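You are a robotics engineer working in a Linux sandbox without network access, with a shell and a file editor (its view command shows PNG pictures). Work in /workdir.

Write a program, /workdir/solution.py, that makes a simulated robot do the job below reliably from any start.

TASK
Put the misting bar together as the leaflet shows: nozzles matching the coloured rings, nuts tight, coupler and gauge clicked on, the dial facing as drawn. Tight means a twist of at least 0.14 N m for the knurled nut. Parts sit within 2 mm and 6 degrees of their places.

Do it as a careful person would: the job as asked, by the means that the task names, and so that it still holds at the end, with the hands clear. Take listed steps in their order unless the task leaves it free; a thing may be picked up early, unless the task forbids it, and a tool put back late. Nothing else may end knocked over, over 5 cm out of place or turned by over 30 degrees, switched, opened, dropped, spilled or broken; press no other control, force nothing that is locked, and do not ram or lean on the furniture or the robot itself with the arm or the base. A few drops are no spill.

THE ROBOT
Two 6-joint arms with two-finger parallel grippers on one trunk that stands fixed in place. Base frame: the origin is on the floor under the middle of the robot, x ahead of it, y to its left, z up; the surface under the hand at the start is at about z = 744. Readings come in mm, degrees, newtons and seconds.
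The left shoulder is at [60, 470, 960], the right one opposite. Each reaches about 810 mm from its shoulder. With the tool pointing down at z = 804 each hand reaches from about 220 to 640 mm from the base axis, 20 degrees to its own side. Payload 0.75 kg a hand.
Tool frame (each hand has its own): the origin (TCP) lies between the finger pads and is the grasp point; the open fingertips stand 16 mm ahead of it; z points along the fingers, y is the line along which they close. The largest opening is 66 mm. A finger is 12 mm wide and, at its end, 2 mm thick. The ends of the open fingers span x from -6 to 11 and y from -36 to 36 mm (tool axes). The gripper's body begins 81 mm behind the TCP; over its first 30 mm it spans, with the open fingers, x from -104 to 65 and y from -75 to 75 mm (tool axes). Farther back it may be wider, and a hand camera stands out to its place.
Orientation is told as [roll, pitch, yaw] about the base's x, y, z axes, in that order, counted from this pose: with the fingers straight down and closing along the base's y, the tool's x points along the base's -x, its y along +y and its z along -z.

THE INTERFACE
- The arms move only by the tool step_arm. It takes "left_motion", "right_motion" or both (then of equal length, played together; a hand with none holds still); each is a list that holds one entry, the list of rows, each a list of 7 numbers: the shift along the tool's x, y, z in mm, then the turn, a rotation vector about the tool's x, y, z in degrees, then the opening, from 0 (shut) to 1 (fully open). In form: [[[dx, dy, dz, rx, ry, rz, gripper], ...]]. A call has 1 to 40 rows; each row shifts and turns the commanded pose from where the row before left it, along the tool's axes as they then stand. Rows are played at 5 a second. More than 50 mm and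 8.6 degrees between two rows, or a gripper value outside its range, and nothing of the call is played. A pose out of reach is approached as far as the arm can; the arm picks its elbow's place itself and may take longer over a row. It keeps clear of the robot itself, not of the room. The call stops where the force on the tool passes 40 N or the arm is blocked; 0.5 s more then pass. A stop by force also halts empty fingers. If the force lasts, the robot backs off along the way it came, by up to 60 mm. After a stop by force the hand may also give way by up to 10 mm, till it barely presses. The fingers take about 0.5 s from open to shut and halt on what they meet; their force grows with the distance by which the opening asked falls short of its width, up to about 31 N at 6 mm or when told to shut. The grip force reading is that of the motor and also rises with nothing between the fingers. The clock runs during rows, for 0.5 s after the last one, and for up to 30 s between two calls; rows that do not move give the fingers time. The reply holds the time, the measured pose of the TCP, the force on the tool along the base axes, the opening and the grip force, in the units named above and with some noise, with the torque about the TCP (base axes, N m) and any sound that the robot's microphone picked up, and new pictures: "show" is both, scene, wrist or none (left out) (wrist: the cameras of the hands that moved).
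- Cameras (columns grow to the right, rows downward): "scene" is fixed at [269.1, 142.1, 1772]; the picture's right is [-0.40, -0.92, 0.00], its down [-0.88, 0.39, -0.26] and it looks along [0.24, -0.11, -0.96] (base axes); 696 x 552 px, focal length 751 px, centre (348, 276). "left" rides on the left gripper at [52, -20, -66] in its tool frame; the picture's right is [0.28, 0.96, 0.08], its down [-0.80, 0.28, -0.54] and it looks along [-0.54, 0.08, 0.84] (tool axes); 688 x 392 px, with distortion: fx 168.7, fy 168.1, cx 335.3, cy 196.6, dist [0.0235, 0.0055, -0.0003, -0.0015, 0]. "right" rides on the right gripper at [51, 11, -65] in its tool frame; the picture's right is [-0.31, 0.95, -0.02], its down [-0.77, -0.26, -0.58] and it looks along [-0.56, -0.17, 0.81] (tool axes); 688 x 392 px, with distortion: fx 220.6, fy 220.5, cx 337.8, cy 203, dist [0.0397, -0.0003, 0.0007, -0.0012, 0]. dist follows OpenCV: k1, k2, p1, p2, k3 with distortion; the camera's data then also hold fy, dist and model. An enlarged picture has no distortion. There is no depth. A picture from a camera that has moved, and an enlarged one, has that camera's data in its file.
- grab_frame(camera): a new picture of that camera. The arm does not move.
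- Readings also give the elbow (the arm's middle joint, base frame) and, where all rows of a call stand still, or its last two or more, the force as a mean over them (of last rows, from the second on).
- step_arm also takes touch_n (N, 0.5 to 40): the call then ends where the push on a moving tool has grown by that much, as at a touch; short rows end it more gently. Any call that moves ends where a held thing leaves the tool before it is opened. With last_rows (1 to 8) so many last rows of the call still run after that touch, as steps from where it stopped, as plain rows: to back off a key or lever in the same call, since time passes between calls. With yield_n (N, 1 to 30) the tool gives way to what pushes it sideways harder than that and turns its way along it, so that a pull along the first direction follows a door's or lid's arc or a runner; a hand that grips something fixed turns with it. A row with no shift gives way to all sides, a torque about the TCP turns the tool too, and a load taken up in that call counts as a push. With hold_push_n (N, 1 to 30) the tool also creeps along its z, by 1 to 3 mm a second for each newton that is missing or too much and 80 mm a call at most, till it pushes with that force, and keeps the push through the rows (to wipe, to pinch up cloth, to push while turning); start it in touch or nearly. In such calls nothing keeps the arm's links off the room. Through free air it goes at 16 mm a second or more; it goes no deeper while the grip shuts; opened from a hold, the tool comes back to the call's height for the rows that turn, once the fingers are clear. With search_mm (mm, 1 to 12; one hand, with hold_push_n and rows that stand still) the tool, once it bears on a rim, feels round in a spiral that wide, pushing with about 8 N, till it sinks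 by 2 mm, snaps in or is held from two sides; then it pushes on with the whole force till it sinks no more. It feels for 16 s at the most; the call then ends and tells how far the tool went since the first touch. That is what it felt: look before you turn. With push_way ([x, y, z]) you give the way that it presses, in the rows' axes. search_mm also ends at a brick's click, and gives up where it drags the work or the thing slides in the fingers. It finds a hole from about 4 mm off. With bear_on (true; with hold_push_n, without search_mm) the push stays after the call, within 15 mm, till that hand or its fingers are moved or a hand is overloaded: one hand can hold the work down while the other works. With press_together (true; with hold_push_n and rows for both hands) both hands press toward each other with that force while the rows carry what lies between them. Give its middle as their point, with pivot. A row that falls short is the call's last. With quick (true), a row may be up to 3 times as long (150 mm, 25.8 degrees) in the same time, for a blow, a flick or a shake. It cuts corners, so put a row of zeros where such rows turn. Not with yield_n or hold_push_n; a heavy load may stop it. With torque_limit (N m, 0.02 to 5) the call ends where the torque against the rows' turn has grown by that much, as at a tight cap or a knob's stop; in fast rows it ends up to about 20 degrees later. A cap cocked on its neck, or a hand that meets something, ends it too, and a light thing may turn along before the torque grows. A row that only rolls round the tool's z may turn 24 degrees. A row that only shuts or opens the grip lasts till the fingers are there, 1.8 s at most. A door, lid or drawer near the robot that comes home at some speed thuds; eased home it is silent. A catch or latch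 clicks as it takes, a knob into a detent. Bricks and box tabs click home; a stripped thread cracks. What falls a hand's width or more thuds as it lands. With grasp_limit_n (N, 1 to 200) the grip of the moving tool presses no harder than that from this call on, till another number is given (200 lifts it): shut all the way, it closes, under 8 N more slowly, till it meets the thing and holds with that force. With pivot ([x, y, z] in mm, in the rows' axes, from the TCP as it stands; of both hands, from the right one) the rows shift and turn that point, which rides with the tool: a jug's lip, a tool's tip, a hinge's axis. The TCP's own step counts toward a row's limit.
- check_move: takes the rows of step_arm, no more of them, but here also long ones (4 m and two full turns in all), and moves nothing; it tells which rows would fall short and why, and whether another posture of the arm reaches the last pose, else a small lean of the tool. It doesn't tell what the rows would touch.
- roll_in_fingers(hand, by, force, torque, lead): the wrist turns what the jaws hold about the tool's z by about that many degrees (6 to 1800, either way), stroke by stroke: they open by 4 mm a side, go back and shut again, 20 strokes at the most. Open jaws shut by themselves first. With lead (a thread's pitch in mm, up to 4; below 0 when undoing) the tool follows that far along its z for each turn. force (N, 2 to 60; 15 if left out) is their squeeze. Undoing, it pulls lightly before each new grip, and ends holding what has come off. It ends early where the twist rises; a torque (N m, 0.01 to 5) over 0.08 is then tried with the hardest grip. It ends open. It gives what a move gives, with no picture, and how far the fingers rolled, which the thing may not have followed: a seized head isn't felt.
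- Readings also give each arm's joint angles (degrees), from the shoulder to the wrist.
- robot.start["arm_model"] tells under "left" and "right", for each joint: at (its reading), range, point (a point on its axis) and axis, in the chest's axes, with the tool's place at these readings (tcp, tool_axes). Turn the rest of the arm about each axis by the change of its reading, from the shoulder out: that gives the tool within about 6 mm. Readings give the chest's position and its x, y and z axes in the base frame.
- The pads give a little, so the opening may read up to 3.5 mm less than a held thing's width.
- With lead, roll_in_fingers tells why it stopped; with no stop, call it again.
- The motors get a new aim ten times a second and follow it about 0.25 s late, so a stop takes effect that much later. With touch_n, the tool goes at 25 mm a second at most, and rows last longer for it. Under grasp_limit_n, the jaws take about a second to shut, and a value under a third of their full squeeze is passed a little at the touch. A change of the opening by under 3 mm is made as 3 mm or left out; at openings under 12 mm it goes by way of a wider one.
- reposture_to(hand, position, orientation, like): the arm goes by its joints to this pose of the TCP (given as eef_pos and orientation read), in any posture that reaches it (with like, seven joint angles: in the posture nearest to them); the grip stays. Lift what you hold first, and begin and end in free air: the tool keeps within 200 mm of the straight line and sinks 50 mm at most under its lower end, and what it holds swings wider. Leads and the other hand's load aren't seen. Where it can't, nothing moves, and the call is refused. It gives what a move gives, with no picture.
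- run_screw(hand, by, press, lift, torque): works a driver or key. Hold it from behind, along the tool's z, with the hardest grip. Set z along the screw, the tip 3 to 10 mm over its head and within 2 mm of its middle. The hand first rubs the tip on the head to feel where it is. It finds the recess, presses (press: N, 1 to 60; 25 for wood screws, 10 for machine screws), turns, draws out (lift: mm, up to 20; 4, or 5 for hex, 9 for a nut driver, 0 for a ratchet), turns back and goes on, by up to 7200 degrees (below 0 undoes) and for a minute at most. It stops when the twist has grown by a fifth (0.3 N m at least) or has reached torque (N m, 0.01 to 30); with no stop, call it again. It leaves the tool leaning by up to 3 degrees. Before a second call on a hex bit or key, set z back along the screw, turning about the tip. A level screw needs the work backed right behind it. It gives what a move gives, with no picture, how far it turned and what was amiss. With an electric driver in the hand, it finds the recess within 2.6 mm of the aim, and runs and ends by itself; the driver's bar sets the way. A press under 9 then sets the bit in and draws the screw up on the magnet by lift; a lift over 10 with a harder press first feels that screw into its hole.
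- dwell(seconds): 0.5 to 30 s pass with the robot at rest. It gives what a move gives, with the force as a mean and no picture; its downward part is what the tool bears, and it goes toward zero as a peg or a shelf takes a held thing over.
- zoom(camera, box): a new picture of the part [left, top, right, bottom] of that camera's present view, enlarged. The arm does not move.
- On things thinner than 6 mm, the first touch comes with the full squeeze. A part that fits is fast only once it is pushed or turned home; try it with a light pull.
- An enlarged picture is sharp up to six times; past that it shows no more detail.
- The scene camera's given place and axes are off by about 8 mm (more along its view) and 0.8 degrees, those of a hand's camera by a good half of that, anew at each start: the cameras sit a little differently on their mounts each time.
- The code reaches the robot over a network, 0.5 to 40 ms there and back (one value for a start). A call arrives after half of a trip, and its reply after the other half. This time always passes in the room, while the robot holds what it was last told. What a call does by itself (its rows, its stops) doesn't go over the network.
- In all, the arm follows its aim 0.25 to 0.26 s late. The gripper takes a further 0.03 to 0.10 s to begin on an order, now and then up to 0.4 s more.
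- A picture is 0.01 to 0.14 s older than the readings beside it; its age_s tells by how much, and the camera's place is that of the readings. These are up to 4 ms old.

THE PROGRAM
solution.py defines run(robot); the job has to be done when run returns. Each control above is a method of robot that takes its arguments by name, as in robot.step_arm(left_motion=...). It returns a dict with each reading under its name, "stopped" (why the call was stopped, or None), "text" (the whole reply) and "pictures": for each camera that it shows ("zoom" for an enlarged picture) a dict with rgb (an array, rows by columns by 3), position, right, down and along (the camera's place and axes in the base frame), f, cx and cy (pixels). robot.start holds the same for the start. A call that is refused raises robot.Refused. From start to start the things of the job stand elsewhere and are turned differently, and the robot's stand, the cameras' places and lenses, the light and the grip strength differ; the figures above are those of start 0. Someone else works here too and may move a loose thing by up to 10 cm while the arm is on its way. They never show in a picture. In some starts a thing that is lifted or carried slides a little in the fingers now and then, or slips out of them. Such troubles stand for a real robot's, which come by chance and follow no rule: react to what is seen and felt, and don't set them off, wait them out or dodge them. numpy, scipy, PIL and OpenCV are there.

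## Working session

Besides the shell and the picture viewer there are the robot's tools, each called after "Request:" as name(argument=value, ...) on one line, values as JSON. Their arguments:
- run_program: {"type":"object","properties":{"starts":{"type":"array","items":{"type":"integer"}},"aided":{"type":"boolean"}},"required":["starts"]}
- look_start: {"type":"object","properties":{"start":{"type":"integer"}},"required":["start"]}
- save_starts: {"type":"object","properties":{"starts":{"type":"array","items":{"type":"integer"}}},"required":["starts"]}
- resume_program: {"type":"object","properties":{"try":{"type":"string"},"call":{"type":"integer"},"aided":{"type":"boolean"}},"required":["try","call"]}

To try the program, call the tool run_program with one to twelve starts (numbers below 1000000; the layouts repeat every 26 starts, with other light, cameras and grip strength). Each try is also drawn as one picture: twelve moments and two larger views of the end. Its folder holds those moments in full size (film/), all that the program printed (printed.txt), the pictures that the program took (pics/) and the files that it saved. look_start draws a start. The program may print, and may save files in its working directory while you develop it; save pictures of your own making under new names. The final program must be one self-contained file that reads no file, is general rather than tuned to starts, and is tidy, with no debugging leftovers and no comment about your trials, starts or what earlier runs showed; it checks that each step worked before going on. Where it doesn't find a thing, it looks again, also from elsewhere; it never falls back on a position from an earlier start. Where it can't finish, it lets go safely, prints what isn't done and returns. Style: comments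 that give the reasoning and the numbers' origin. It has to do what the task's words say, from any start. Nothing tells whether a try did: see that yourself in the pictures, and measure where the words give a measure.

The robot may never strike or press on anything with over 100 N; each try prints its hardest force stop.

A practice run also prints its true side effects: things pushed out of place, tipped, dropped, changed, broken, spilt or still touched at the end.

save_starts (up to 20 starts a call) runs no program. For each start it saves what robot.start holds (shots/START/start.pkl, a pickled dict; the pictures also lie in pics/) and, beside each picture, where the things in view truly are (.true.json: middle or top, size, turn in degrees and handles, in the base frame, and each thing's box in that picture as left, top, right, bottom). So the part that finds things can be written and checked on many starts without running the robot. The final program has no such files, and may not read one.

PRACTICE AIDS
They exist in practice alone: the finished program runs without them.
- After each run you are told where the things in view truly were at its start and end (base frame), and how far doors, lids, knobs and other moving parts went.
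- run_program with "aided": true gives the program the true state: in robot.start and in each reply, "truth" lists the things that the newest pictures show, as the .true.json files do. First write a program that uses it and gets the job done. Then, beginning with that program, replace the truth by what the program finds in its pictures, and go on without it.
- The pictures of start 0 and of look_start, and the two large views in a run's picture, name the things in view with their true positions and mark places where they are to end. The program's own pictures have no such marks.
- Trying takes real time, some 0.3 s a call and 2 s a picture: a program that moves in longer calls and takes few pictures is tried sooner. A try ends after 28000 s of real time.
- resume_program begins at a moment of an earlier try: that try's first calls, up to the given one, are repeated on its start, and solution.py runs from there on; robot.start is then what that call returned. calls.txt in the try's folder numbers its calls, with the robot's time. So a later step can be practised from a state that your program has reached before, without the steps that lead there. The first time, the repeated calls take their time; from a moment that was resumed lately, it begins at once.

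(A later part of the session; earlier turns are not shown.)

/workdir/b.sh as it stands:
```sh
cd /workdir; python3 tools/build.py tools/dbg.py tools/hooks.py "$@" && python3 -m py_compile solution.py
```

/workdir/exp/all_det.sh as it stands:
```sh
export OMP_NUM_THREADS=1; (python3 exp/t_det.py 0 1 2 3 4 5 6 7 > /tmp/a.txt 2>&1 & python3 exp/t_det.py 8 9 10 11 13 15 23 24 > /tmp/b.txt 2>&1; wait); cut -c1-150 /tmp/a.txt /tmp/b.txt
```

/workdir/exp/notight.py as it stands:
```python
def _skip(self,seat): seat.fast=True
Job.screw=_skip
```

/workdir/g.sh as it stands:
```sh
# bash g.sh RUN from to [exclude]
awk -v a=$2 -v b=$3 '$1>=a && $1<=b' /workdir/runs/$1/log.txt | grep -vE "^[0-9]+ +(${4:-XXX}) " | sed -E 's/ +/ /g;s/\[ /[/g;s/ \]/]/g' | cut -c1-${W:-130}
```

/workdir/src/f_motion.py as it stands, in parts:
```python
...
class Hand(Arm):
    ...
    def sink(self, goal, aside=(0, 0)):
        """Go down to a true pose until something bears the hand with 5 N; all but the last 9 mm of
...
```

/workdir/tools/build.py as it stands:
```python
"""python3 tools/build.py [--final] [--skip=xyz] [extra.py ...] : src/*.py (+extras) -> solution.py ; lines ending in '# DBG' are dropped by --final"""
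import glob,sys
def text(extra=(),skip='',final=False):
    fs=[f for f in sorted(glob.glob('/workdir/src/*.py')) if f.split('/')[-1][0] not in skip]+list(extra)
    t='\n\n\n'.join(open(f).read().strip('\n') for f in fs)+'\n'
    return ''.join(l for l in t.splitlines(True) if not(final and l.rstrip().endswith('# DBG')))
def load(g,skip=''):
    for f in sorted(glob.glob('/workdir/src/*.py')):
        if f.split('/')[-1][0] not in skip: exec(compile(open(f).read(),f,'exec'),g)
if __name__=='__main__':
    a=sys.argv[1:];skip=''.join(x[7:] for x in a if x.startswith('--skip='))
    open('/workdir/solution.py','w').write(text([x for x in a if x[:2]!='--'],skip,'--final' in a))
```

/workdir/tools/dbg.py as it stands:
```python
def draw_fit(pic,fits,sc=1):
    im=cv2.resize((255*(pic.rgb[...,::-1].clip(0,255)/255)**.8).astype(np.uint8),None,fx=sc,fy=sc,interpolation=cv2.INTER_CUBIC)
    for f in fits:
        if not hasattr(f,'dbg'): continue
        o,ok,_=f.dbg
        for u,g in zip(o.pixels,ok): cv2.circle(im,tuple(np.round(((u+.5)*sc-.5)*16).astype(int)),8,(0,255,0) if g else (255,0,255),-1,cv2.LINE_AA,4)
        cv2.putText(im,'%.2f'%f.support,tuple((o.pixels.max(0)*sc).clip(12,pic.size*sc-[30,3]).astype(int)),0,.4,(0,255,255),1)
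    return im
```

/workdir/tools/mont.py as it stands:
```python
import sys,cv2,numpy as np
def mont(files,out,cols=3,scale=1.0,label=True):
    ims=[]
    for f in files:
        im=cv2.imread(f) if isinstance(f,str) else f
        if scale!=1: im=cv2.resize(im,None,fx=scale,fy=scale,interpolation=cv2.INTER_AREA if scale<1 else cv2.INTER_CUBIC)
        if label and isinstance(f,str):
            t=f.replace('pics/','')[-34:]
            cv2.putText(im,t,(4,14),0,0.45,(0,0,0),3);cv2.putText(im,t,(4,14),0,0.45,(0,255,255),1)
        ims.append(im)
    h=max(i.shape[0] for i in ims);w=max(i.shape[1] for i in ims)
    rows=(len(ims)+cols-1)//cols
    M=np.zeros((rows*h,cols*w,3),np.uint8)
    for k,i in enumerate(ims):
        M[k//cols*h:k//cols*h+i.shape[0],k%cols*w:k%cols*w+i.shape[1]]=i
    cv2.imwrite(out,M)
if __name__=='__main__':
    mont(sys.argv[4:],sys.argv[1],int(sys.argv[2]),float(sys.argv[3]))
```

```bash
cd /workdir && bash b.sh && time bash exp/all_det.sh 2>&1 | grep -v "scene" | tail -20
```

```text
1 6s err 6.5 rel 0.6 sc 1.000 [] [] dz -3.3 sd 2.9
2 10s err 2.7 rel 0.8 sc 1.002 [] [] dz -0.9 sd 3.4
3 5s err 2.3 rel 0.8 sc 1.000 [] [] dz 2.0 sd 3.0
4 8s err 8.2 rel 1.0 sc 1.001 [] [] dz -4.9 sd 2.9
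5 6s err 8.9 rel 0.6 sc 1.000 [] [] dz -0.5 sd 3.1
6 5s err 10.9 rel 0.6 sc 1.001 [] [] dz 1.5 sd 3.0
7 5s err 4.3 rel 0.7 sc 1.001 [] [] dz 3.0 sd 3.0
8 6s err 1.6 rel 0.7 sc 1.001 [] [] dz 0.6 sd 3.0
9 7s err 3.4 rel 0.8 sc 1.000 [] [] dz -0.4 sd 3.0
10 5s err 8.2 rel 0.7 sc 1.000 [] [] dz -5.0 sd 3.0
11 4s err 10.1 rel 0.8 sc 1.001 [] [] dz -2.4 sd 3.1
gone strainer [600.4 282.3 734. ]
gone red nozzle [ 261.5 -349.1  734.7]
gone nut [ 443.6 -400.9  735.2]
gone nut [ 499.  -370.8  735.2]
gone nut [ 577.2 -150.3  734.1]
13 12s err 7.9 rel 0.8 sc 1.001 [] [] dz -3.6 sd 3.1
15 7s err 3.1 rel 0.6 sc 1.000 [] [] dz 2.7 sd 3.0
23 7s err 2.8 rel 0.6 sc 1.000 [] [] dz -4.2 sd 3.1
24 5s err 3.6 rel 0.6 sc 0.999 [] [] dz -0.5 sd 3.0
real	0m54.994s
user	1m43.111s
sys	0m1.748s
```

```bash
cd /workdir
bash b.sh exp/notight.py
```

```text
(no output)
```

Request:
run_program(starts=[39,43,44,46,28,33,47,48,50,53,55,57])

```text
start 39: the program ran to its end; ended at 990 s after 535 calls; force stops 1, the hardest at 40 N; side effects: none; picture: runs/054_start39/film.png
truly, at the start (base frame, mm): misting bar middle [526.0, -26.0, 771.0], turned -100.0 degrees; strainer middle [626.0, 264.0, 757.0], turned -86.0 degrees; red nozzle middle [286.0, -380.0, 748.0], turned 55.0 degrees; strainer middle [315.0, -62.0, 757.0], turned 23.0 degrees; yellow nozzle middle [295.0, 76.0, 748.0], turned -55.0 degrees; strainer middle [298.0, -6.0, 757.0], turned 44.0 degrees; green nozzle middle [408.0, 324.0, 748.0], turned 76.0 degrees; strainer middle [360.0, -34.0, 757.0], turned -32.0 degrees; green nozzle middle [382.0, -90.0, 748.0], turned 103.0 degrees; strainer middle [383.0, -159.0, 757.0], turned 21.0 degrees; yellow nozzle middle [324.0, 127.0, 748.0],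 turned -124.0 degrees; knurled nut middle [371.0, 13.0, 750.0], turned 67.0 degrees; knurled nut middle [443.0, 273.0, 750.0], turned -96.0 degrees; knurled nut middle [528.0, -404.0, 750.0], turned 95.0 degrees; knurled nut middle [471.0, -434.0, 750.0], turned 121.0 degrees; knurled nut middle [510.0, -294.0, 750.0], turned 47.0 degrees
truly, at the end (base frame, mm): misting bar middle [523.0, -30.0, 771.0], turned -100.0 degrees; red nozzle middle [545.0, 89.0, 821.0], turned -144.0 degrees; yellow nozzle middle [502.0, -147.0, 821.0], turned -168.0 degrees; green nozzle middle [524.0, -30.0, 821.0], turned -5.0 degrees; green nozzle middle [513.0, -89.0, 821.0], turned 130.0 degrees; yellow nozzle middle [534.0, 29.0, 821.0], turned -149.0 degrees; knurled nut middle [534.0, 29.0, 814.0], turned 96.0 degrees; knurled nut middle [545.0, 88.0, 814.0], turned -135.0 degrees; knurled nut middle [513.0, -89.0, 814.0], turned 156.0 degrees; knurled nut middle [523.0, -30.0, 814.0], turned 143.0 degrees; knurled nut middle [502.0, -148.0, 814.0], turned -58.0 degrees; hose coupler middle [557.0, 155.0, 808.0], turned 76.0 degrees; pressure gauge middle [490.0, -215.0, 819.0], turned -100.0 degrees
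The misting bar is assembled.

start 43: the program ran to its end; ended at 894 s after 494 calls; force stops 0; side effects: none; picture: runs/054_start43/film.png
truly, at the start (base frame, mm): misting bar middle [518.0, 97.0, 780.0], turned -92.0 degrees; strainer middle [326.0, 223.0, 766.0], turned -50.0 degrees; red nozzle middle [281.0, -226.0, 757.0], turned 20.0 degrees; strainer middle [389.0, 101.0, 766.0], turned 142.0 degrees; yellow nozzle middle [400.0, 11.0, 757.0], turned 8.0 degrees; strainer middle [291.0, 7.0, 766.0], turned -20.0 degrees; green nozzle middle [551.0, -236.0, 757.0], turned 54.0 degrees; strainer middle [262.0, 345.0, 766.0], turned -125.0 degrees; green nozzle middle [310.0, -50.0, 757.0], turned 40.0 degrees; strainer middle [591.0, 132.0, 766.0], turned -11.0 degrees; yellow nozzle middle [285.0, 175.0, 757.0], turned -51.0 degrees; knurled nut middle [575.0, -118.0, 759.0], turned -76.0 degrees; knurled nut middle [432.0, -80.0, 759.0], turned -113.0 degrees; knurled nut middle [598.0, 284.0, 759.0], turned -58.0 degrees; knurled nut middle [456.0, -328.0, 759.0], turned 122.0 degrees; knurled nut middle [463.0, -214.0, 759.0], turned -10.0 degrees
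truly, at the end (base frame, mm): misting bar middle [516.0, 97.0, 780.0], turned -92.0 degrees; red nozzle middle [520.0, 217.0, 830.0], turned 17.0 degrees; yellow nozzle middle [512.0, -23.0, 830.0], turned 53.0 degrees; green nozzle middle [513.0, 37.0, 830.0], turned 45.0 degrees; green nozzle middle [516.0, 97.0, 830.0], turned 115.0 degrees; yellow nozzle middle [517.0, 157.0, 830.0], turned -145.0 degrees; knurled nut middle [516.0, 97.0, 823.0], turned -106.0 degrees; knurled nut middle [518.0, 157.0, 823.0], turned -155.0 degrees; knurled nut middle [520.0, 217.0, 823.0], turned 10.0 degrees; knurled nut middle [514.0, 37.0, 823.0], turned 130.0 degrees; knurled nut middle [512.0, -23.0, 823.0], turned 0.0 degrees; hose coupler middle [522.0, 285.0, 817.0], turned 65.0 degrees; pressure gauge middle [510.0, -91.0, 828.0], turned -92.0 degrees; strainer holder middle [377.0, 233.0, 758.0], turned -88.0 degrees
The misting bar is assembled.

start 44: the program ran to its end; ended at 1072 s after 555 calls; force stops 0; side effects: none; picture: runs/054_start44/film.png
truly, at the start (base frame, mm): misting bar middle [476.0, 34.0, 766.0], turned -94.0 degrees; strainer middle [215.0, 151.0, 753.0], turned 170.0 degrees; red nozzle middle [275.0, 49.0, 744.0], turned 124.0 degrees; strainer middle [346.0, 367.0, 753.0], turned -113.0 degrees; yellow nozzle middle [295.0, -74.0, 744.0], turned 159.0 degrees; strainer middle [385.0, 77.0, 753.0], turned -166.0 degrees; green nozzle middle [266.0, -134.0, 744.0], turned 70.0 degrees; strainer middle [370.0, 17.0, 753.0], turned 10.0 degrees; green nozzle middle [518.0, -272.0, 744.0], turned -29.0 degrees; strainer middle [304.0, -37.0, 753.0], turned 165.0 degrees; yellow nozzle middle [438.0, -261.0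, 744.0], turned -159.0 degrees; knurled nut middle [391.0, -102.0, 745.0], turned 29.0 degrees; knurled nut middle [407.0, 288.0, 745.0], turned -2.0 degrees; knurled nut middle [555.0, 31.0, 745.0], turned -124.0 degrees; knurled nut middle [548.0, -105.0, 745.0], turned -168.0 degrees; knurled nut middle [359.0, -332.0, 745.0], turned -72.0 degrees
truly, at the end (base frame, mm): misting bar middle [470.0, 33.0, 766.0], turned -93.0 degrees; red nozzle middle [475.0, 154.0, 817.0], turned 29.0 degrees; yellow nozzle middle [473.0, 93.0, 817.0], turned 0.0 degrees; green nozzle middle [467.0, -27.0, 817.0], turned -10.0 degrees; green nozzle middle [469.0, 34.0, 817.0], turned -37.0 degrees; yellow nozzle middle [465.0, -86.0, 817.0], turned 88.0 degrees; knurled nut middle [464.0, -86.0, 809.0], turned -67.0 degrees; knurled nut middle [475.0, 153.0, 809.0], turned -96.0 degrees; knurled nut middle [473.0, 93.0, 809.0], turned -137.0 degrees; knurled nut middle [470.0, 33.0, 809.0], turned 170.0 degrees; knurled nut middle [467.0, -27.0, 809.0], turned -124.0 degrees; hose coupler middle [479.0, 221.0, 803.0], turned -154.0 degrees; pressure gauge middle [461.0, -154.0, 815.0], turned -93.0 degrees; strainer holder middle [326.0, 148.0, 744.0], turned -86.0 degrees
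The misting bar is assembled.

start 46: the program ran to its end; ended at 877 s after 492 calls; force stops 0; side effects: none; picture: runs/054_start46/film.png
truly, at the start (base frame, mm): misting bar middle [522.0, -7.0, 769.0], turned -82.0 degrees; strainer middle [417.0, -38.0, 756.0], turned 10.0 degrees; red nozzle middle [308.0, -6.0, 747.0], turned 89.0 degrees; strainer middle [245.0, 290.0, 756.0], turned -58.0 degrees; yellow nozzle middle [426.0, 53.0, 747.0], turned 63.0 degrees; strainer middle [662.0, 276.0, 756.0], turned -40.0 degrees; green nozzle middle [308.0, 47.0, 747.0], turned 72.0 degrees; strainer middle [530.0, 298.0, 756.0], turned 45.0 degrees; green nozzle middle [315.0, -65.0, 747.0], turned 16.0 degrees; strainer middle [272.0, 191.0, 756.0], turned -90.0 degrees; yellow nozzle middle [631.0, -49.0, 747.0], turned 11.0 degrees; knurled nut middle [383.0, -210.0, 748.0], turned -14.0 degrees; knurled nut middle [427.0, -402.0, 748.0], turned 108.0 degrees; knurled nut middle [301.0, -262.0, 748.0], turned 82.0 degrees; knurled nut middle [304.0, 124.0, 748.0], turned 29.0 degrees; knurled nut middle [407.0, -326.0, 748.0], turned -8.0 degrees
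truly, at the end (base frame, mm): misting bar middle [519.0, -9.0, 769.0], turned -82.0 degrees; red nozzle middle [502.0, 110.0, 820.0], turned 38.0 degrees; yellow nozzle middle [510.0, 51.0, 820.0], turned 19.0 degrees; green nozzle middle [528.0, -68.0, 820.0], turned 96.0 degrees; green nozzle middle [519.0, -9.0, 820.0], turned 53.0 degrees; yellow nozzle middle [536.0, -128.0, 820.0], turned -24.0 degrees; knurled nut middle [510.0, 51.0, 812.0], turned -46.0 degrees; knurled nut middle [527.0, -68.0, 812.0], turned 111.0 degrees; knurled nut middle [535.0, -128.0, 812.0], turned -26.0 degrees; knurled nut middle [502.0, 110.0, 812.0], turned -33.0 degrees; knurled nut middle [519.0, -9.0, 812.0], turned -11.0 degrees; hose coupler middle [492.0, 177.0, 807.0], turned 62.0 degrees; pressure gauge middle [545.0, -195.0, 818.0], turned -82.0 degrees
The misting bar is assembled.

start 28: the program ran to its end; ended at 888 s after 483 calls; force stops 0; side effects: none; picture: runs/054_start28/film.png
truly, at the start (base frame, mm): misting bar middle [493.0, -19.0, 763.0], turned -86.0 degrees; red nozzle middle [406.0, -388.0, 741.0], turned -116.0 degrees; strainer middle [398.0, 16.0, 750.0], turned -94.0 degrees; yellow nozzle middle [257.0, 84.0, 741.0], turned -106.0 degrees; strainer middle [398.0, -71.0, 750.0], turned -177.0 degrees; green nozzle middle [658.0, -203.0, 741.0], turned -23.0 degrees; strainer middle [277.0, -12.0, 750.0], turned 35.0 degrees; green nozzle middle [413.0, -27.0, 741.0], turned -157.0 degrees; strainer middle [285.0, 38.0, 750.0], turned 9.0 degrees; yellow nozzle middle [424.0, -315.0, 741.0], turned -37.0 degrees; knurled nut middle [335.0, -258.0, 742.0], turned 143.0 degrees; knurled nut middle [324.0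, -73.0, 742.0], turned 21.0 degrees; knurled nut middle [587.0, -61.0, 742.0], turned -122.0 degrees; knurled nut middle [421.0, -203.0, 742.0], turned 11.0 degrees; knurled nut middle [258.0, -205.0, 742.0], turned 38.0 degrees; hose coupler middle [420.0, 296.0, 744.0], turned -42.0 degrees
truly, at the end (base frame, mm): misting bar middle [459.0, -27.0, 763.0], turned -86.0 degrees; red nozzle middle [451.0, 93.0, 814.0], turned -179.0 degrees; yellow nozzle middle [455.0, 34.0, 814.0], turned 19.0 degrees; green nozzle middle [459.0, -26.0, 814.0], turned -35.0 degrees; green nozzle middle [462.0, -86.0, 814.0], turned -95.0 degrees; yellow nozzle middle [467.0, -146.0, 814.0], turned -119.0 degrees; knurled nut middle [459.0, -27.0, 806.0], turned 108.0 degrees; knurled nut middle [450.0, 93.0, 806.0], turned 10.0 degrees; knurled nut middle [454.0, 33.0, 806.0], turned -56.0 degrees; knurled nut middle [467.0, -146.0, 806.0], turned -74.0 degrees; knurled nut middle [463.0, -86.0, 806.0], turned -48.0 degrees; hose coupler middle [446.0, 161.0, 800.0], turned 101.0 degrees; pressure gauge middle [472.0, -214.0, 812.0], turned -86.0 degrees
The misting bar is assembled.

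start 33: the program ran to its end; ended at 1629 s after 703 calls; force stops 0; side effects: mb nut1 on the floor; picture: runs/054_start33/film.png
truly, at the start (base frame, mm): misting bar middle [490.0, 49.0, 765.0], turned -90.0 degrees; strainer middle [363.0, 49.0, 751.0], turned 156.0 degrees; red nozzle middle [694.0, -142.0, 742.0], turned 145.0 degrees; strainer middle [285.0, 26.0, 751.0], turned 95.0 degrees; yellow nozzle middle [322.0, -155.0, 742.0], turned -96.0 degrees; strainer middle [364.0, -17.0, 751.0], turned -72.0 degrees; green nozzle middle [333.0, -255.0, 742.0], turned -44.0 degrees; strainer middle [262.0, 200.0, 751.0], turned 10.0 degrees; green nozzle middle [400.0, -255.0, 742.0], turned -151.0 degrees; strainer middle [400.0, 362.0, 751.0], turned -102.0 degrees; yellow nozzle middle [412.0, -33.0, 742.0], turned 15.0 degrees; knurled nut middle [595.0, 145.0, 744.0], turned -18.0 degrees; knurled nut middle [494.0, -201.0, 744.0], turned 164.0 degrees; knurled nut middle [297.0, -47.0, 744.0], turned 103.0 degrees; knurled nut middle [299.0, 366.0, 744.0], turned -47.0 degrees; knurled nut middle [365.0, -71.0, 744.0], turned 66.0 degrees
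truly, at the end (base frame, mm): misting bar middle [484.0, 51.0, 765.0], turned -92.0 degrees; red nozzle middle [488.0, 170.0, 815.0], turned 151.0 degrees; yellow nozzle middle [480.0, -70.0, 815.0], turned 136.0 degrees; strainer middle [482.0, -9.0, 793.0], turned -42.0 degrees; green nozzle middle [481.0, -9.0, 815.0], turned -56.0 degrees; green nozzle middle [484.0, 51.0, 815.0], turned -171.0 degrees; yellow nozzle middle [485.0, 111.0, 815.0], turned -15.0 degrees; knurled nut middle [484.0, 51.0, 808.0], turned -43.0 degrees; knurled nut middle [486.0, 111.0, 808.0], turned 98.0 degrees; knurled nut middle [487.0, 171.0, 808.0], turned -108.0 degrees; knurled nut middle [480.0, -69.0, 808.0], turned 104.0 degrees; hose coupler middle [580.0, -76.0, 746.0], turned -39.0 degrees; pressure gauge middle [468.0, 361.0, 745.0], turned 10.0 degrees; strainer holder middle [331.0, 220.0, 743.0], turned -73.0 degrees
Stopped: no nut was found.
Not done: nut at -120 mm is loose, nut at -60 mm is loose, nut at 0 mm is loose, nut at 60 mm is missing, nut at 120 mm is loose, coupler at -188 mm is missing, gauge at 188 mm is missing.

start 47: the program ran to its end; ended at 974 s after 543 calls; force stops 0; side effects: none; picture: runs/054_start47/film.png
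truly, at the start (base frame, mm): misting bar middle [533.0, 31.0, 774.0], turned -90.0 degrees; strainer middle [333.0, 232.0, 761.0], turned -135.0 degrees; red nozzle middle [371.0, -309.0, 752.0], turned -114.0 degrees; strainer middle [329.0, 119.0, 761.0], turned 13.0 degrees; yellow nozzle middle [382.0, -406.0, 752.0], turned 134.0 degrees; strainer middle [477.0, 323.0, 761.0], turned -11.0 degrees; green nozzle middle [341.0, 196.0, 752.0], turned -104.0 degrees; strainer middle [604.0, 80.0, 761.0], turned 85.0 degrees; green nozzle middle [385.0, -53.0, 752.0], turned -171.0 degrees; strainer middle [443.0, 326.0, 761.0], turned 154.0 degrees; yellow nozzle middle [614.0, -168.0, 752.0], turned 137.0 degrees; knurled nut middle [401.0, -361.0, 753.0], turned 54.0 degrees; knurled nut middle [444.0, 15.0, 753.0], turned -92.0 degrees; knurled nut middle [368.0, -269.0, 753.0], turned 13.0 degrees; knurled nut middle [329.0, -237.0, 753.0], turned -14.0 degrees; knurled nut middle [536.0, -233.0, 753.0], turned -32.0 degrees
truly, at the end (base frame, mm): misting bar middle [531.0, 30.0, 774.0], turned -90.0 degrees; red nozzle middle [531.0, 149.0, 825.0], turned -132.0 degrees; yellow nozzle middle [530.0, -91.0, 825.0], turned 70.0 degrees; green nozzle middle [531.0, 30.0, 825.0], turned -145.0 degrees; green nozzle middle [530.0, -31.0, 825.0], turned -125.0 degrees; yellow nozzle middle [531.0, 90.0, 825.0], turned 96.0 degrees; knurled nut middle [530.0, -90.0, 817.0], turned 1.0 degrees; knurled nut middle [532.0, 149.0, 817.0], turned -133.0 degrees; knurled nut middle [531.0, 30.0, 817.0], turned -31.0 degrees; knurled nut middle [530.0, -30.0, 817.0], turned -75.0 degrees; knurled nut middle [531.0, 89.0, 817.0], turned -24.0 degrees; hose coupler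 middle [532.0, 217.0, 812.0], turned 106.0 degrees; pressure gauge middle [529.0, -158.0, 823.0], turned -90.0 degrees; strainer holder middle [407.0, 189.0, 752.0], turned -94.0 degrees
The misting bar is assembled.

start 48: the program ran to its end; ended at 877 s after 487 calls; force stops 2, the hardest at 65 N; side effects: none; picture: runs/054_start48/film.png
truly, at the start (base frame, mm): misting bar middle [486.0, 125.0, 769.0], turned -88.0 degrees; strainer middle [307.0, -83.0, 755.0], turned -31.0 degrees; red nozzle middle [403.0, -18.0, 746.0], turned -78.0 degrees; strainer middle [584.0, 98.0, 755.0], turned -97.0 degrees; yellow nozzle middle [343.0, -245.0, 746.0], turned -86.0 degrees; strainer middle [241.0, 282.0, 755.0], turned 61.0 degrees; green nozzle middle [342.0, 96.0, 746.0], turned -178.0 degrees; strainer middle [269.0, 103.0, 755.0], turned 102.0 degrees; green nozzle middle [440.0, -188.0, 746.0], turned -118.0 degrees; strainer middle [410.0, 174.0, 755.0], turned -44.0 degrees; yellow nozzle middle [281.0, 60.0, 746.0], turned 43.0 degrees; knurled nut middle [652.0, -297.0, 747.0], turned 12.0 degrees; knurled nut middle [405.0, -136.0, 747.0], turned -77.0 degrees; knurled nut middle [409.0, -299.0, 747.0], turned 122.0 degrees; knurled nut middle [419.0, -90.0, 747.0], turned -48.0 degrees; knurled nut middle [579.0, -166.0, 747.0], turned 153.0 degrees
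truly, at the end (base frame, mm): misting bar middle [483.0, 129.0, 769.0], turned -88.0 degrees; red nozzle middle [478.0, 248.0, 819.0], turned -86.0 degrees; yellow nozzle middle [488.0, 10.0, 819.0], turned -132.0 degrees; green nozzle middle [483.0, 129.0, 819.0], turned -3.0 degrees; green nozzle middle [485.0, 69.0, 819.0], turned -144.0 degrees; yellow nozzle middle [481.0, 188.0, 819.0], turned -57.0 degrees; knurled nut middle [486.0, 69.0, 811.0], turned 22.0 degrees; knurled nut middle [480.0, 189.0, 811.0], turned -115.0 degrees; knurled nut middle [483.0, 129.0, 811.0], turned 74.0 degrees; knurled nut middle [478.0, 249.0, 811.0], turned -56.0 degrees; knurled nut middle [488.0, 9.0, 811.0], turned -163.0 degrees; hose coupler middle [475.0, 317.0, 806.0], turned 102.0 degrees; pressure gauge middle [491.0, -59.0, 817.0], turned -88.0 degrees; strainer holder middle [330.0, 233.0, 747.0], turned -84.0 degrees
The misting bar is assembled.

start 50: the program ran to its end; ended at 982 s after 544 calls; force stops 0; side effects: none; picture: runs/054_start50/film.png
truly, at the start (base frame, mm): misting bar middle [576.0, 168.0, 779.0], turned 91.0 degrees; strainer middle [414.0, 93.0, 765.0], turned -133.0 degrees; red nozzle middle [419.0, -120.0, 756.0], turned 93.0 degrees; strainer middle [520.0, 390.0, 765.0], turned -129.0 degrees; yellow nozzle middle [463.0, -67.0, 756.0], turned -133.0 degrees; strainer middle [432.0, 450.0, 765.0], turned -180.0 degrees; green nozzle middle [335.0, 132.0, 756.0], turned -42.0 degrees; strainer middle [416.0, 419.0, 765.0], turned -137.0 degrees; green nozzle middle [389.0, 144.0, 756.0], turned 26.0 degrees; strainer middle [326.0, 192.0, 765.0], turned -146.0 degrees; yellow nozzle middle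 [406.0, -241.0, 756.0], turned 147.0 degrees; knurled nut middle [477.0, 11.0, 758.0], turned -145.0 degrees; knurled nut middle [410.0, 10.0, 758.0], turned -119.0 degrees; knurled nut middle [464.0, -308.0, 758.0], turned 70.0 degrees; knurled nut middle [311.0, 410.0, 758.0], turned 137.0 degrees; knurled nut middle [486.0, -211.0, 758.0], turned 34.0 degrees
truly, at the end (base frame, mm): misting bar middle [578.0, 172.0, 779.0], turned 92.0 degrees; red nozzle middle [581.0, 52.0, 829.0], turned 94.0 degrees; yellow nozzle middle [579.0, 111.0, 829.0], turned -150.0 degrees; green nozzle middle [576.0, 231.0, 829.0], turned -90.0 degrees; green nozzle middle [577.0, 172.0, 829.0], turned -3.0 degrees; yellow nozzle middle [574.0, 291.0, 829.0], turned -118.0 degrees; knurled nut middle [578.0, 172.0, 822.0], turned -144.0 degrees; knurled nut middle [574.0, 292.0, 822.0], turned -4.0 degrees; knurled nut middle [580.0, 112.0, 822.0], turned 22.0 degrees; knurled nut middle [576.0, 232.0, 822.0], turned -102.0 degrees; knurled nut middle [581.0, 52.0, 822.0], turned 85.0 degrees; hose coupler middle [583.0, -16.0, 816.0], turned -136.0 degrees; pressure gauge middle [572.0, 360.0, 827.0], turned 91.0 degrees; strainer holder middle [457.0, 244.0, 757.0], turned -86.0 degrees
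The misting bar is assembled.

start 53: the program ran to its end; ended at 918 s after 511 calls; force stops 0; side effects: none; picture: runs/054_start53/film.png
truly, at the start (base frame, mm): misting bar middle [521.0, 30.0, 775.0], turned -91.0 degrees; strainer middle [319.0, 237.0, 761.0], turned 176.0 degrees; red nozzle middle [607.0, 95.0, 752.0], turned 19.0 degrees; strainer middle [409.0, -73.0, 761.0], turned 21.0 degrees; yellow nozzle middle [297.0, 113.0, 752.0], turned -135.0 degrees; strainer middle [621.0, 194.0, 761.0], turned -19.0 degrees; green nozzle middle [413.0, -332.0, 752.0], turned 21.0 degrees; strainer middle [589.0, -112.0, 761.0], turned 92.0 degrees; green nozzle middle [397.0, 3.0, 752.0], turned 47.0 degrees; strainer middle [516.0, 334.0, 761.0], turned 86.0 degrees; yellow nozzle middle [375.0, -147.0, 752.0], turned 151.0 degrees; knurled nut middle [574.0, 346.0, 753.0], turned 176.0 degrees; knurled nut middle [608.0, -148.0, 753.0], turned 157.0 degrees; knurled nut middle [331.0, -141.0, 753.0], turned 108.0 degrees; knurled nut middle [629.0, -193.0, 753.0], turned 33.0 degrees; knurled nut middle [337.0, 18.0, 753.0], turned -113.0 degrees
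truly, at the end (base frame, mm): misting bar middle [517.0, 30.0, 775.0], turned -92.0 degrees; red nozzle middle [522.0, 150.0, 825.0], turned 7.0 degrees; yellow nozzle middle [519.0, 90.0, 825.0], turned 166.0 degrees; green nozzle middle [515.0, -30.0, 825.0], turned -17.0 degrees; green nozzle middle [517.0, 29.0, 825.0], turned -6.0 degrees; yellow nozzle middle [513.0, -90.0, 825.0], turned -178.0 degrees; knurled nut middle [519.0, 90.0, 817.0], turned 100.0 degrees; knurled nut middle [513.0, -90.0, 817.0], turned 145.0 degrees; knurled nut middle [517.0, 30.0, 817.0], turned 103.0 degrees; knurled nut middle [515.0, -30.0, 817.0], turned 33.0 degrees; knurled nut middle [522.0, 150.0, 817.0], turned 166.0 degrees; hose coupler middle [524.0, 218.0, 812.0], turned -165.0 degrees; pressure gauge middle [511.0, -158.0, 823.0], turned -92.0 degrees; strainer holder middle [384.0, 181.0, 753.0], turned -91.0 degrees
The misting bar is assembled.

start 55: the program ran to its end; ended at 1015 s after 553 calls; force stops 0; side effects: none; picture: runs/054_start55/film.png
truly, at the start (base frame, mm): misting bar middle [488.0, 32.0, 764.0], turned -101.0 degrees; strainer middle [504.0, 403.0, 751.0], turned -138.0 degrees; red nozzle middle [610.0, -326.0, 742.0], turned 64.0 degrees; strainer middle [389.0, -161.0, 751.0], turned 14.0 degrees; yellow nozzle middle [298.0, 55.0, 742.0], turned 169.0 degrees; strainer middle [592.0, 144.0, 751.0], turned -129.0 degrees; green nozzle middle [268.0, 20.0, 742.0], turned 4.0 degrees; strainer middle [569.0, -69.0, 751.0], turned -141.0 degrees; green nozzle middle [294.0, 213.0, 742.0], turned 82.0 degrees; strainer middle [297.0, -93.0, 751.0], turned 96.0 degrees; yellow nozzle middle [400.0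, -299.0, 742.0], turned 118.0 degrees; knurled nut middle [412.0, 53.0, 743.0], turned 57.0 degrees; knurled nut middle [488.0, -377.0, 743.0], turned -164.0 degrees; knurled nut middle [317.0, -355.0, 743.0], turned -149.0 degrees; knurled nut middle [515.0, -274.0, 743.0], turned -161.0 degrees; knurled nut middle [306.0, -21.0, 743.0], turned 72.0 degrees
truly, at the end (base frame, mm): misting bar middle [485.0, 31.0, 764.0], turned -100.0 degrees; red nozzle middle [506.0, 149.0, 815.0], turned -8.0 degrees; yellow nozzle middle [495.0, 89.0, 815.0], turned 142.0 degrees; green nozzle middle [475.0, -29.0, 815.0], turned -66.0 degrees; green nozzle middle [486.0, 31.0, 815.0], turned 12.0 degrees; yellow nozzle middle [465.0, -88.0, 815.0], turned -72.0 degrees; knurled nut middle [495.0, 90.0, 807.0], turned -5.0 degrees; knurled nut middle [485.0, 31.0, 807.0], turned -164.0 degrees; knurled nut middle [475.0, -28.0, 807.0], turned 124.0 degrees; knurled nut middle [465.0, -88.0, 807.0], turned 103.0 degrees; knurled nut middle [506.0, 149.0, 807.0], turned -15.0 degrees; hose coupler middle [517.0, 216.0, 802.0], turned 108.0 degrees; pressure gauge middle [453.0, -155.0, 813.0], turned -100.0 degrees; strainer holder middle [349.0, 195.0, 742.0], turned -101.0 degrees
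The misting bar is assembled.

start 57: the program ran to its end; ended at 909 s after 510 calls; force stops 0; side effects: none; picture: runs/054_start57/film.png
truly, at the start (base frame, mm): misting bar middle [461.0, -73.0, 768.0], turned -76.0 degrees; strainer middle [262.0, -420.0, 754.0], turned 51.0 degrees; red nozzle middle [385.0, 166.0, 745.0], turned -58.0 degrees; strainer middle [340.0, 318.0, 754.0], turned -128.0 degrees; yellow nozzle middle [563.0, -168.0, 745.0], turned -11.0 degrees; strainer middle [344.0, 266.0, 754.0], turned 20.0 degrees; green nozzle middle [621.0, -358.0, 745.0], turned -124.0 degrees; strainer middle [302.0, -260.0, 754.0], turned 51.0 degrees; green nozzle middle [259.0, 130.0, 745.0], turned 161.0 degrees; strainer middle [549.0, -134.0, 754.0], turned -81.0 degrees; yellow nozzle middle [352.0, -245.0, 745.0], turned -155.0 degrees; knurled nut middle [537.0, -442.0, 747.0], turned -165.0 degrees; knurled nut middle [562.0, -307.0, 747.0], turned 147.0 degrees; knurled nut middle [377.0, -160.0, 747.0], turned 128.0 degrees; knurled nut middle [422.0, -370.0, 747.0], turned 63.0 degrees; knurled nut middle [283.0, -113.0, 747.0], turned -71.0 degrees
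truly, at the end (base frame, mm): misting bar middle [455.0, -73.0, 768.0], turned -77.0 degrees; red nozzle middle [427.0, 44.0, 818.0], turned -111.0 degrees; yellow nozzle middle [441.0, -15.0, 818.0], turned 63.0 degrees; green nozzle middle [468.0, -131.0, 818.0], turned 112.0 degrees; green nozzle middle [455.0, -73.0, 818.0], turned 9.0 degrees; yellow nozzle middle [483.0, -190.0, 818.0], turned 121.0 degrees; knurled nut middle [483.0, -189.0, 811.0], turned 128.0 degrees; knurled nut middle [469.0, -131.0, 811.0], turned -70.0 degrees; knurled nut middle [441.0, -14.0, 811.0], turned -151.0 degrees; knurled nut middle [455.0, -73.0, 811.0], turned 117.0 degrees; knurled nut middle [427.0, 44.0, 811.0], turned -73.0 degrees; hose coupler middle [411.0, 110.0, 805.0], turned -155.0 degrees; pressure gauge middle [498.0, -255.0, 816.0], turned -76.0 degrees
The misting bar is assembled.
```

```bash
cd /workdir; python3 tools/summ.py 054 700
```

```text
== 054_start28 strokes 0
128 inserted strainer -60 2.06 ; 281 rims 0.081 0.062 ; 376 ROOM a nut is out of reach 6.67 [-40. 0.] ; 441 snap@15 ; 470 dial -1.00 170.51 171.25 ; 479 snap@22
== 054_start33 strokes 0
18 slid bar 0.67 0.81 [-3.9 -3.1 0. 0. 0. 1.3] ; 325 caught 8.83 ; 327 TEXT step_arm the right tool went since the first touch: [-8.1, 7.6, -0.4] ; 329 TEXT step_arm heard: thud, thud ; 330 TEXT step_arm heard: thud, thud ; 331 unseated yellow nozzle 120 ; 331 unseated nut 120 ; 332 TEXT step_arm heard: thud ; 341 unseated strainer 120 ; 346 slid strainer 0.11 0.95 [0.8 1.5 3.2 -9.6 19.5 -1.2] ; 363 gone coupler [565.7 -63.7 746.8] ; 463 gone nut [369.3 -73. 733.9] ; 640 landed 1 [2.3 -1.7 -0.1 -0.3 -0.5 0.3] ; 702 UNFINISHED no nut was found
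== 054_start39 strokes 0
217 inserted yellow nozzle -60 6.15 ; 244 landed 1 [3.1 1.6 1.4 -0.2 0.2 0.3] ; 387 landed 1 [3. 1.7 0. 0.4 0.4 0.1] ; 472 snap@26 ; 522 dial -1.00 173.45 194.35 ; 531 snap@22
== 054_start43 strokes 0
182 seated True [-1.2 -1.6 -1.4 0.2 -0.7 0.] ; 433 snap@22 ; 481 dial -1.00 172.97 173.33 ; 490 snap@22
== 054_start44 strokes 0
9 gone strainer [216.9 149. 737.] ; 187 took yellow nozzle 15.60 13.50 ; 219 gone yellow nozzle [293.7 -76.3 735.] ; 388 ROOM a nut is out of reach 5.10 [-17.3 -10.] ; 400 ROOM a nut is out of reach 4.84 [-17.3 -10.] ; 490 snap@22 ; 542 dial -1.00 155.94 154.87 ; 551 snap@22
== 054_start46 strokes 0
245 took yellow nozzle 15.40 13.50 ; 346 gone coupler [370. 333. 750.8] ; 432 snap@22 ; 479 dial -1.00 192.33 204.57 ; 488 snap@22
== 054_start47 strokes 0
112 landed 1 [0.7 2.9 3.6 0.5 -0. -0.2] ; 130 inserted strainer 120 3.26 ; 285 landed 1 [-3. 1.2 -1.1 0.9 1.1 0.4] ; 430 slid bar 0.42 0.72 [-10.3 2.9 0. 0. 0. 1.] ; 479 snap@15 ; 530 dial -1.00 165.92 174.82 ; 539 snap@22
== 054_start48 strokes 0
290 gone nut [419.2 -93.8 735.3] ; 381 slid nut 0.74 0.95 [0.3 0. -0.5 0.2 -0.6 0.] ; 426 snap@22 ; 439 slid gauge 0.83 0.96 [1.3 -1.6 -0.4 1.3 0.7 1.4] ; 474 dial -1.00 148.01 154.58 ; 483 snap@22
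== 054_start50 strokes 0
76 inserted strainer 0 2.04 ; 261 took yellow nozzle 15.80 13.50 ; 267 gone nut [414.1 11.5 743.7] ; 453 inserted coupler -188 10.73 ; 458 slid coupler 0.60 0.75 [-0.2 -0.1 -0.5 0.1 -1.6 0.3] ; 482 snap@26 ; 532 dial 1.00 40.16 196.17 ; 540 snap@15
== 054_start53 strokes 0
301 landed 1 [2.8 -0.6 4.7 -0.1 -0.5 0.3] ; 446 snap@22 ; 499 dial -1.00 173.56 184.05 ; 507 snap@15
== 054_start55 strokes 0
490 snap@22 ; 539 dial -1.00 186.42 188.60 ; 548 snap@15
== 054_start57 strokes 0
451 snap@22 ; 498 dial -1.00 165.16 162.67 ; 506 snap@15
```

```bash
cd /workdir; W=250 bash g.sh 054_start33 312 332; grep -B3 -A2 "force on the tool" runs/054_start48/log.txt runs/054_start39/log.txt -h | sed -E 's/ +/ /g' | cut -c1-200
```

```text
312 took nut 30.80 31.60
315 see right bar0.98/315 lea0.89/403 rac0.93/236 cou0.98/155 nut1.00/113
316 see right nut0.99/75
316 rims 0.193 0.031
316 land right [0.6 1.7 -20.8 0.6 0.6 0.] [0.2 1.9 3.8] 52.68
317 land right [1.5 -0.5 -5.4 0.2 0.1 -0.2] [1.6 1.4 5.6] 53.47
318 land right [1.7 1.6 0.4 0.5 -0.4 -0.5] [4.1 2. 7.9] 53.60
318 land right [1.7 1.6 0.4 0.5 -0.4 -0.5] [4.1 2. 7.9] 53.60
318 landed 0 [1.7 1.6 0.4 0.5 -0.4 -0.5]
319 sink [-1.5 -1.7 29.4 -0.6 0.4 0.5] [4.5 2.3 7.6] [-6.6 -5.9 0.8]
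320 sink [-0.7 -1.1 25.4 -0.5 0.4 0.6] [4.1 2.2 7.1] [-5.6 -4.9 0.4]
321 sink [-0.2 -0.6 20.6 -0.5 0.4 0.6] [4.2 2.3 7.4] [-4.8 -4.5 1.]
322 sink [-0.4 -0.5 14.2 -0.7 0.6 0.6] [4.6 2.4 9.3] [-9. -5.7 -0.2]
323 sink [0.3 0. 11.1 -0.6 0.5 0.6] [4.2 2.1 7.8] [-6.8 -6.2 0.6]
324 sink [2.1 1.6 10.2 -0.1 -0. 0.6] [2.1 0.5 4.2] [0.8 0.7 2.7]
325 sink [2.8 2.1 8.8 0.1 -0.3 0.6] [0.7 -0.5 1.1] [4.9 3.5 11.3]
325 caught 8.83
327 TEXT step_arm the right tool went since the first touch: [-8.1, 7.6, -0.4]
328 inserted nut 120 -0.74
329 TEXT step_arm heard: thud, thud
330 TEXT step_arm heard: thud, thud
331 see right bar0.97/370 lea0.97/364 rac0.90/66 cou0.98/102 nut1.00/115
331 unseated yellow nozzle 120
331 unseated nut 120
332 TEXT step_arm heard: thud
149 land left [ 1.6 -2.6 -3.7 -0.6 -0.1 -0.2] [ 3.5 -3.9 3.5] 89.18
150 land left [ 0.6 -0.9 1.3 -0.7 -0.2 -0.3] [ 4.1 -4.7 4.8] 88.43
150 landed 0 [ 0.6 -0.9 1.3 -0.7 -0.2 -0.3]
151 TEXT step_arm stopped in row 1 (left hand): the force on the tool passed its limit at 65 N (the readings are from after the stop); the commanded pose is now the measured one
152 took yellow nozzle 12.60 13.50
155 see left bar0.94/397 lea1.00/121 rac0.89/89 gre1.00/75 nut1.00/119 nut1.00/32
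--
246 land right [-0. 0. -1.5 -0. -0.3 -0.1] [10.4 -0.1 8. ] 109.24
247 land right [-0.8 -0.1 0.1 -0. -0.3 0. ] [ 9.6 -0.2 8.1] 109.05
247 landed 1 [-0.8 -0.1 0.1 -0. -0.3 0. ]
248 TEXT step_arm stopped in row 1 (right hand): the force on the tool passed its limit at 40 N (the readings are from after the stop); the commanded pose is now the measured one
249 took green nozzle 12.60 13.50
252 see right bar0.94/607 lea1.00/202 rac0.98/17 gau0.84/295 cou0.94/187
--
156 land right [ 1.1 -0.4 -5.2 -0.2 -0.2 -0.5] [2.9 1. 3.4] 57.04
157 land right [ 0. 1.1 2.4 0.1 -0.3 -0.4] [2.9 2.1 5.8] 57.02
157 landed 0 [ 0. 1.1 2.4 0.1 -0.3 -0.4]
158 TEXT step_arm stopped in row 1 (right hand): the force on the tool passed its limit at 40 N (the readings are from after the stop); the commanded pose is now the measured one
159 took yellow nozzle 12.50 13.50
162 see right bar0.94/540 lea0.94/37 gau0.92/125 nut1.00/73 nut1.00/76
```

```bash
cd /workdir && rm -f v/a.png; ls runs/054_start33/d03[0-4]*; python3 tools/mont.py v/a.png 2 1 $(ls runs/054_start33/d03[1-3]* | head -3) runs/054_start47/d0430.jpg
```

```text
runs/054_start33/d0304.jpg
runs/054_start33/d0305.jpg
runs/054_start33/d0308.jpg
runs/054_start33/d0315.jpg
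runs/054_start33/d0316.jpg
runs/054_start33/d0331.jpg
runs/054_start33/d0333.jpg
runs/054_start33/d0334.jpg
runs/054_start33/d0335.jpg
runs/054_start33/d0336.jpg
runs/054_start33/d0337.jpg
runs/054_start33/d0338.jpg
runs/054_start33/d0339.jpg
runs/054_start33/d0341.jpg
runs/054_start33/d0344.jpg
runs/054_start33/d0346.jpg
runs/054_start33/d0347.jpg
runs/054_start33/d0348.jpg
runs/054_start33/d0349.jpg
```

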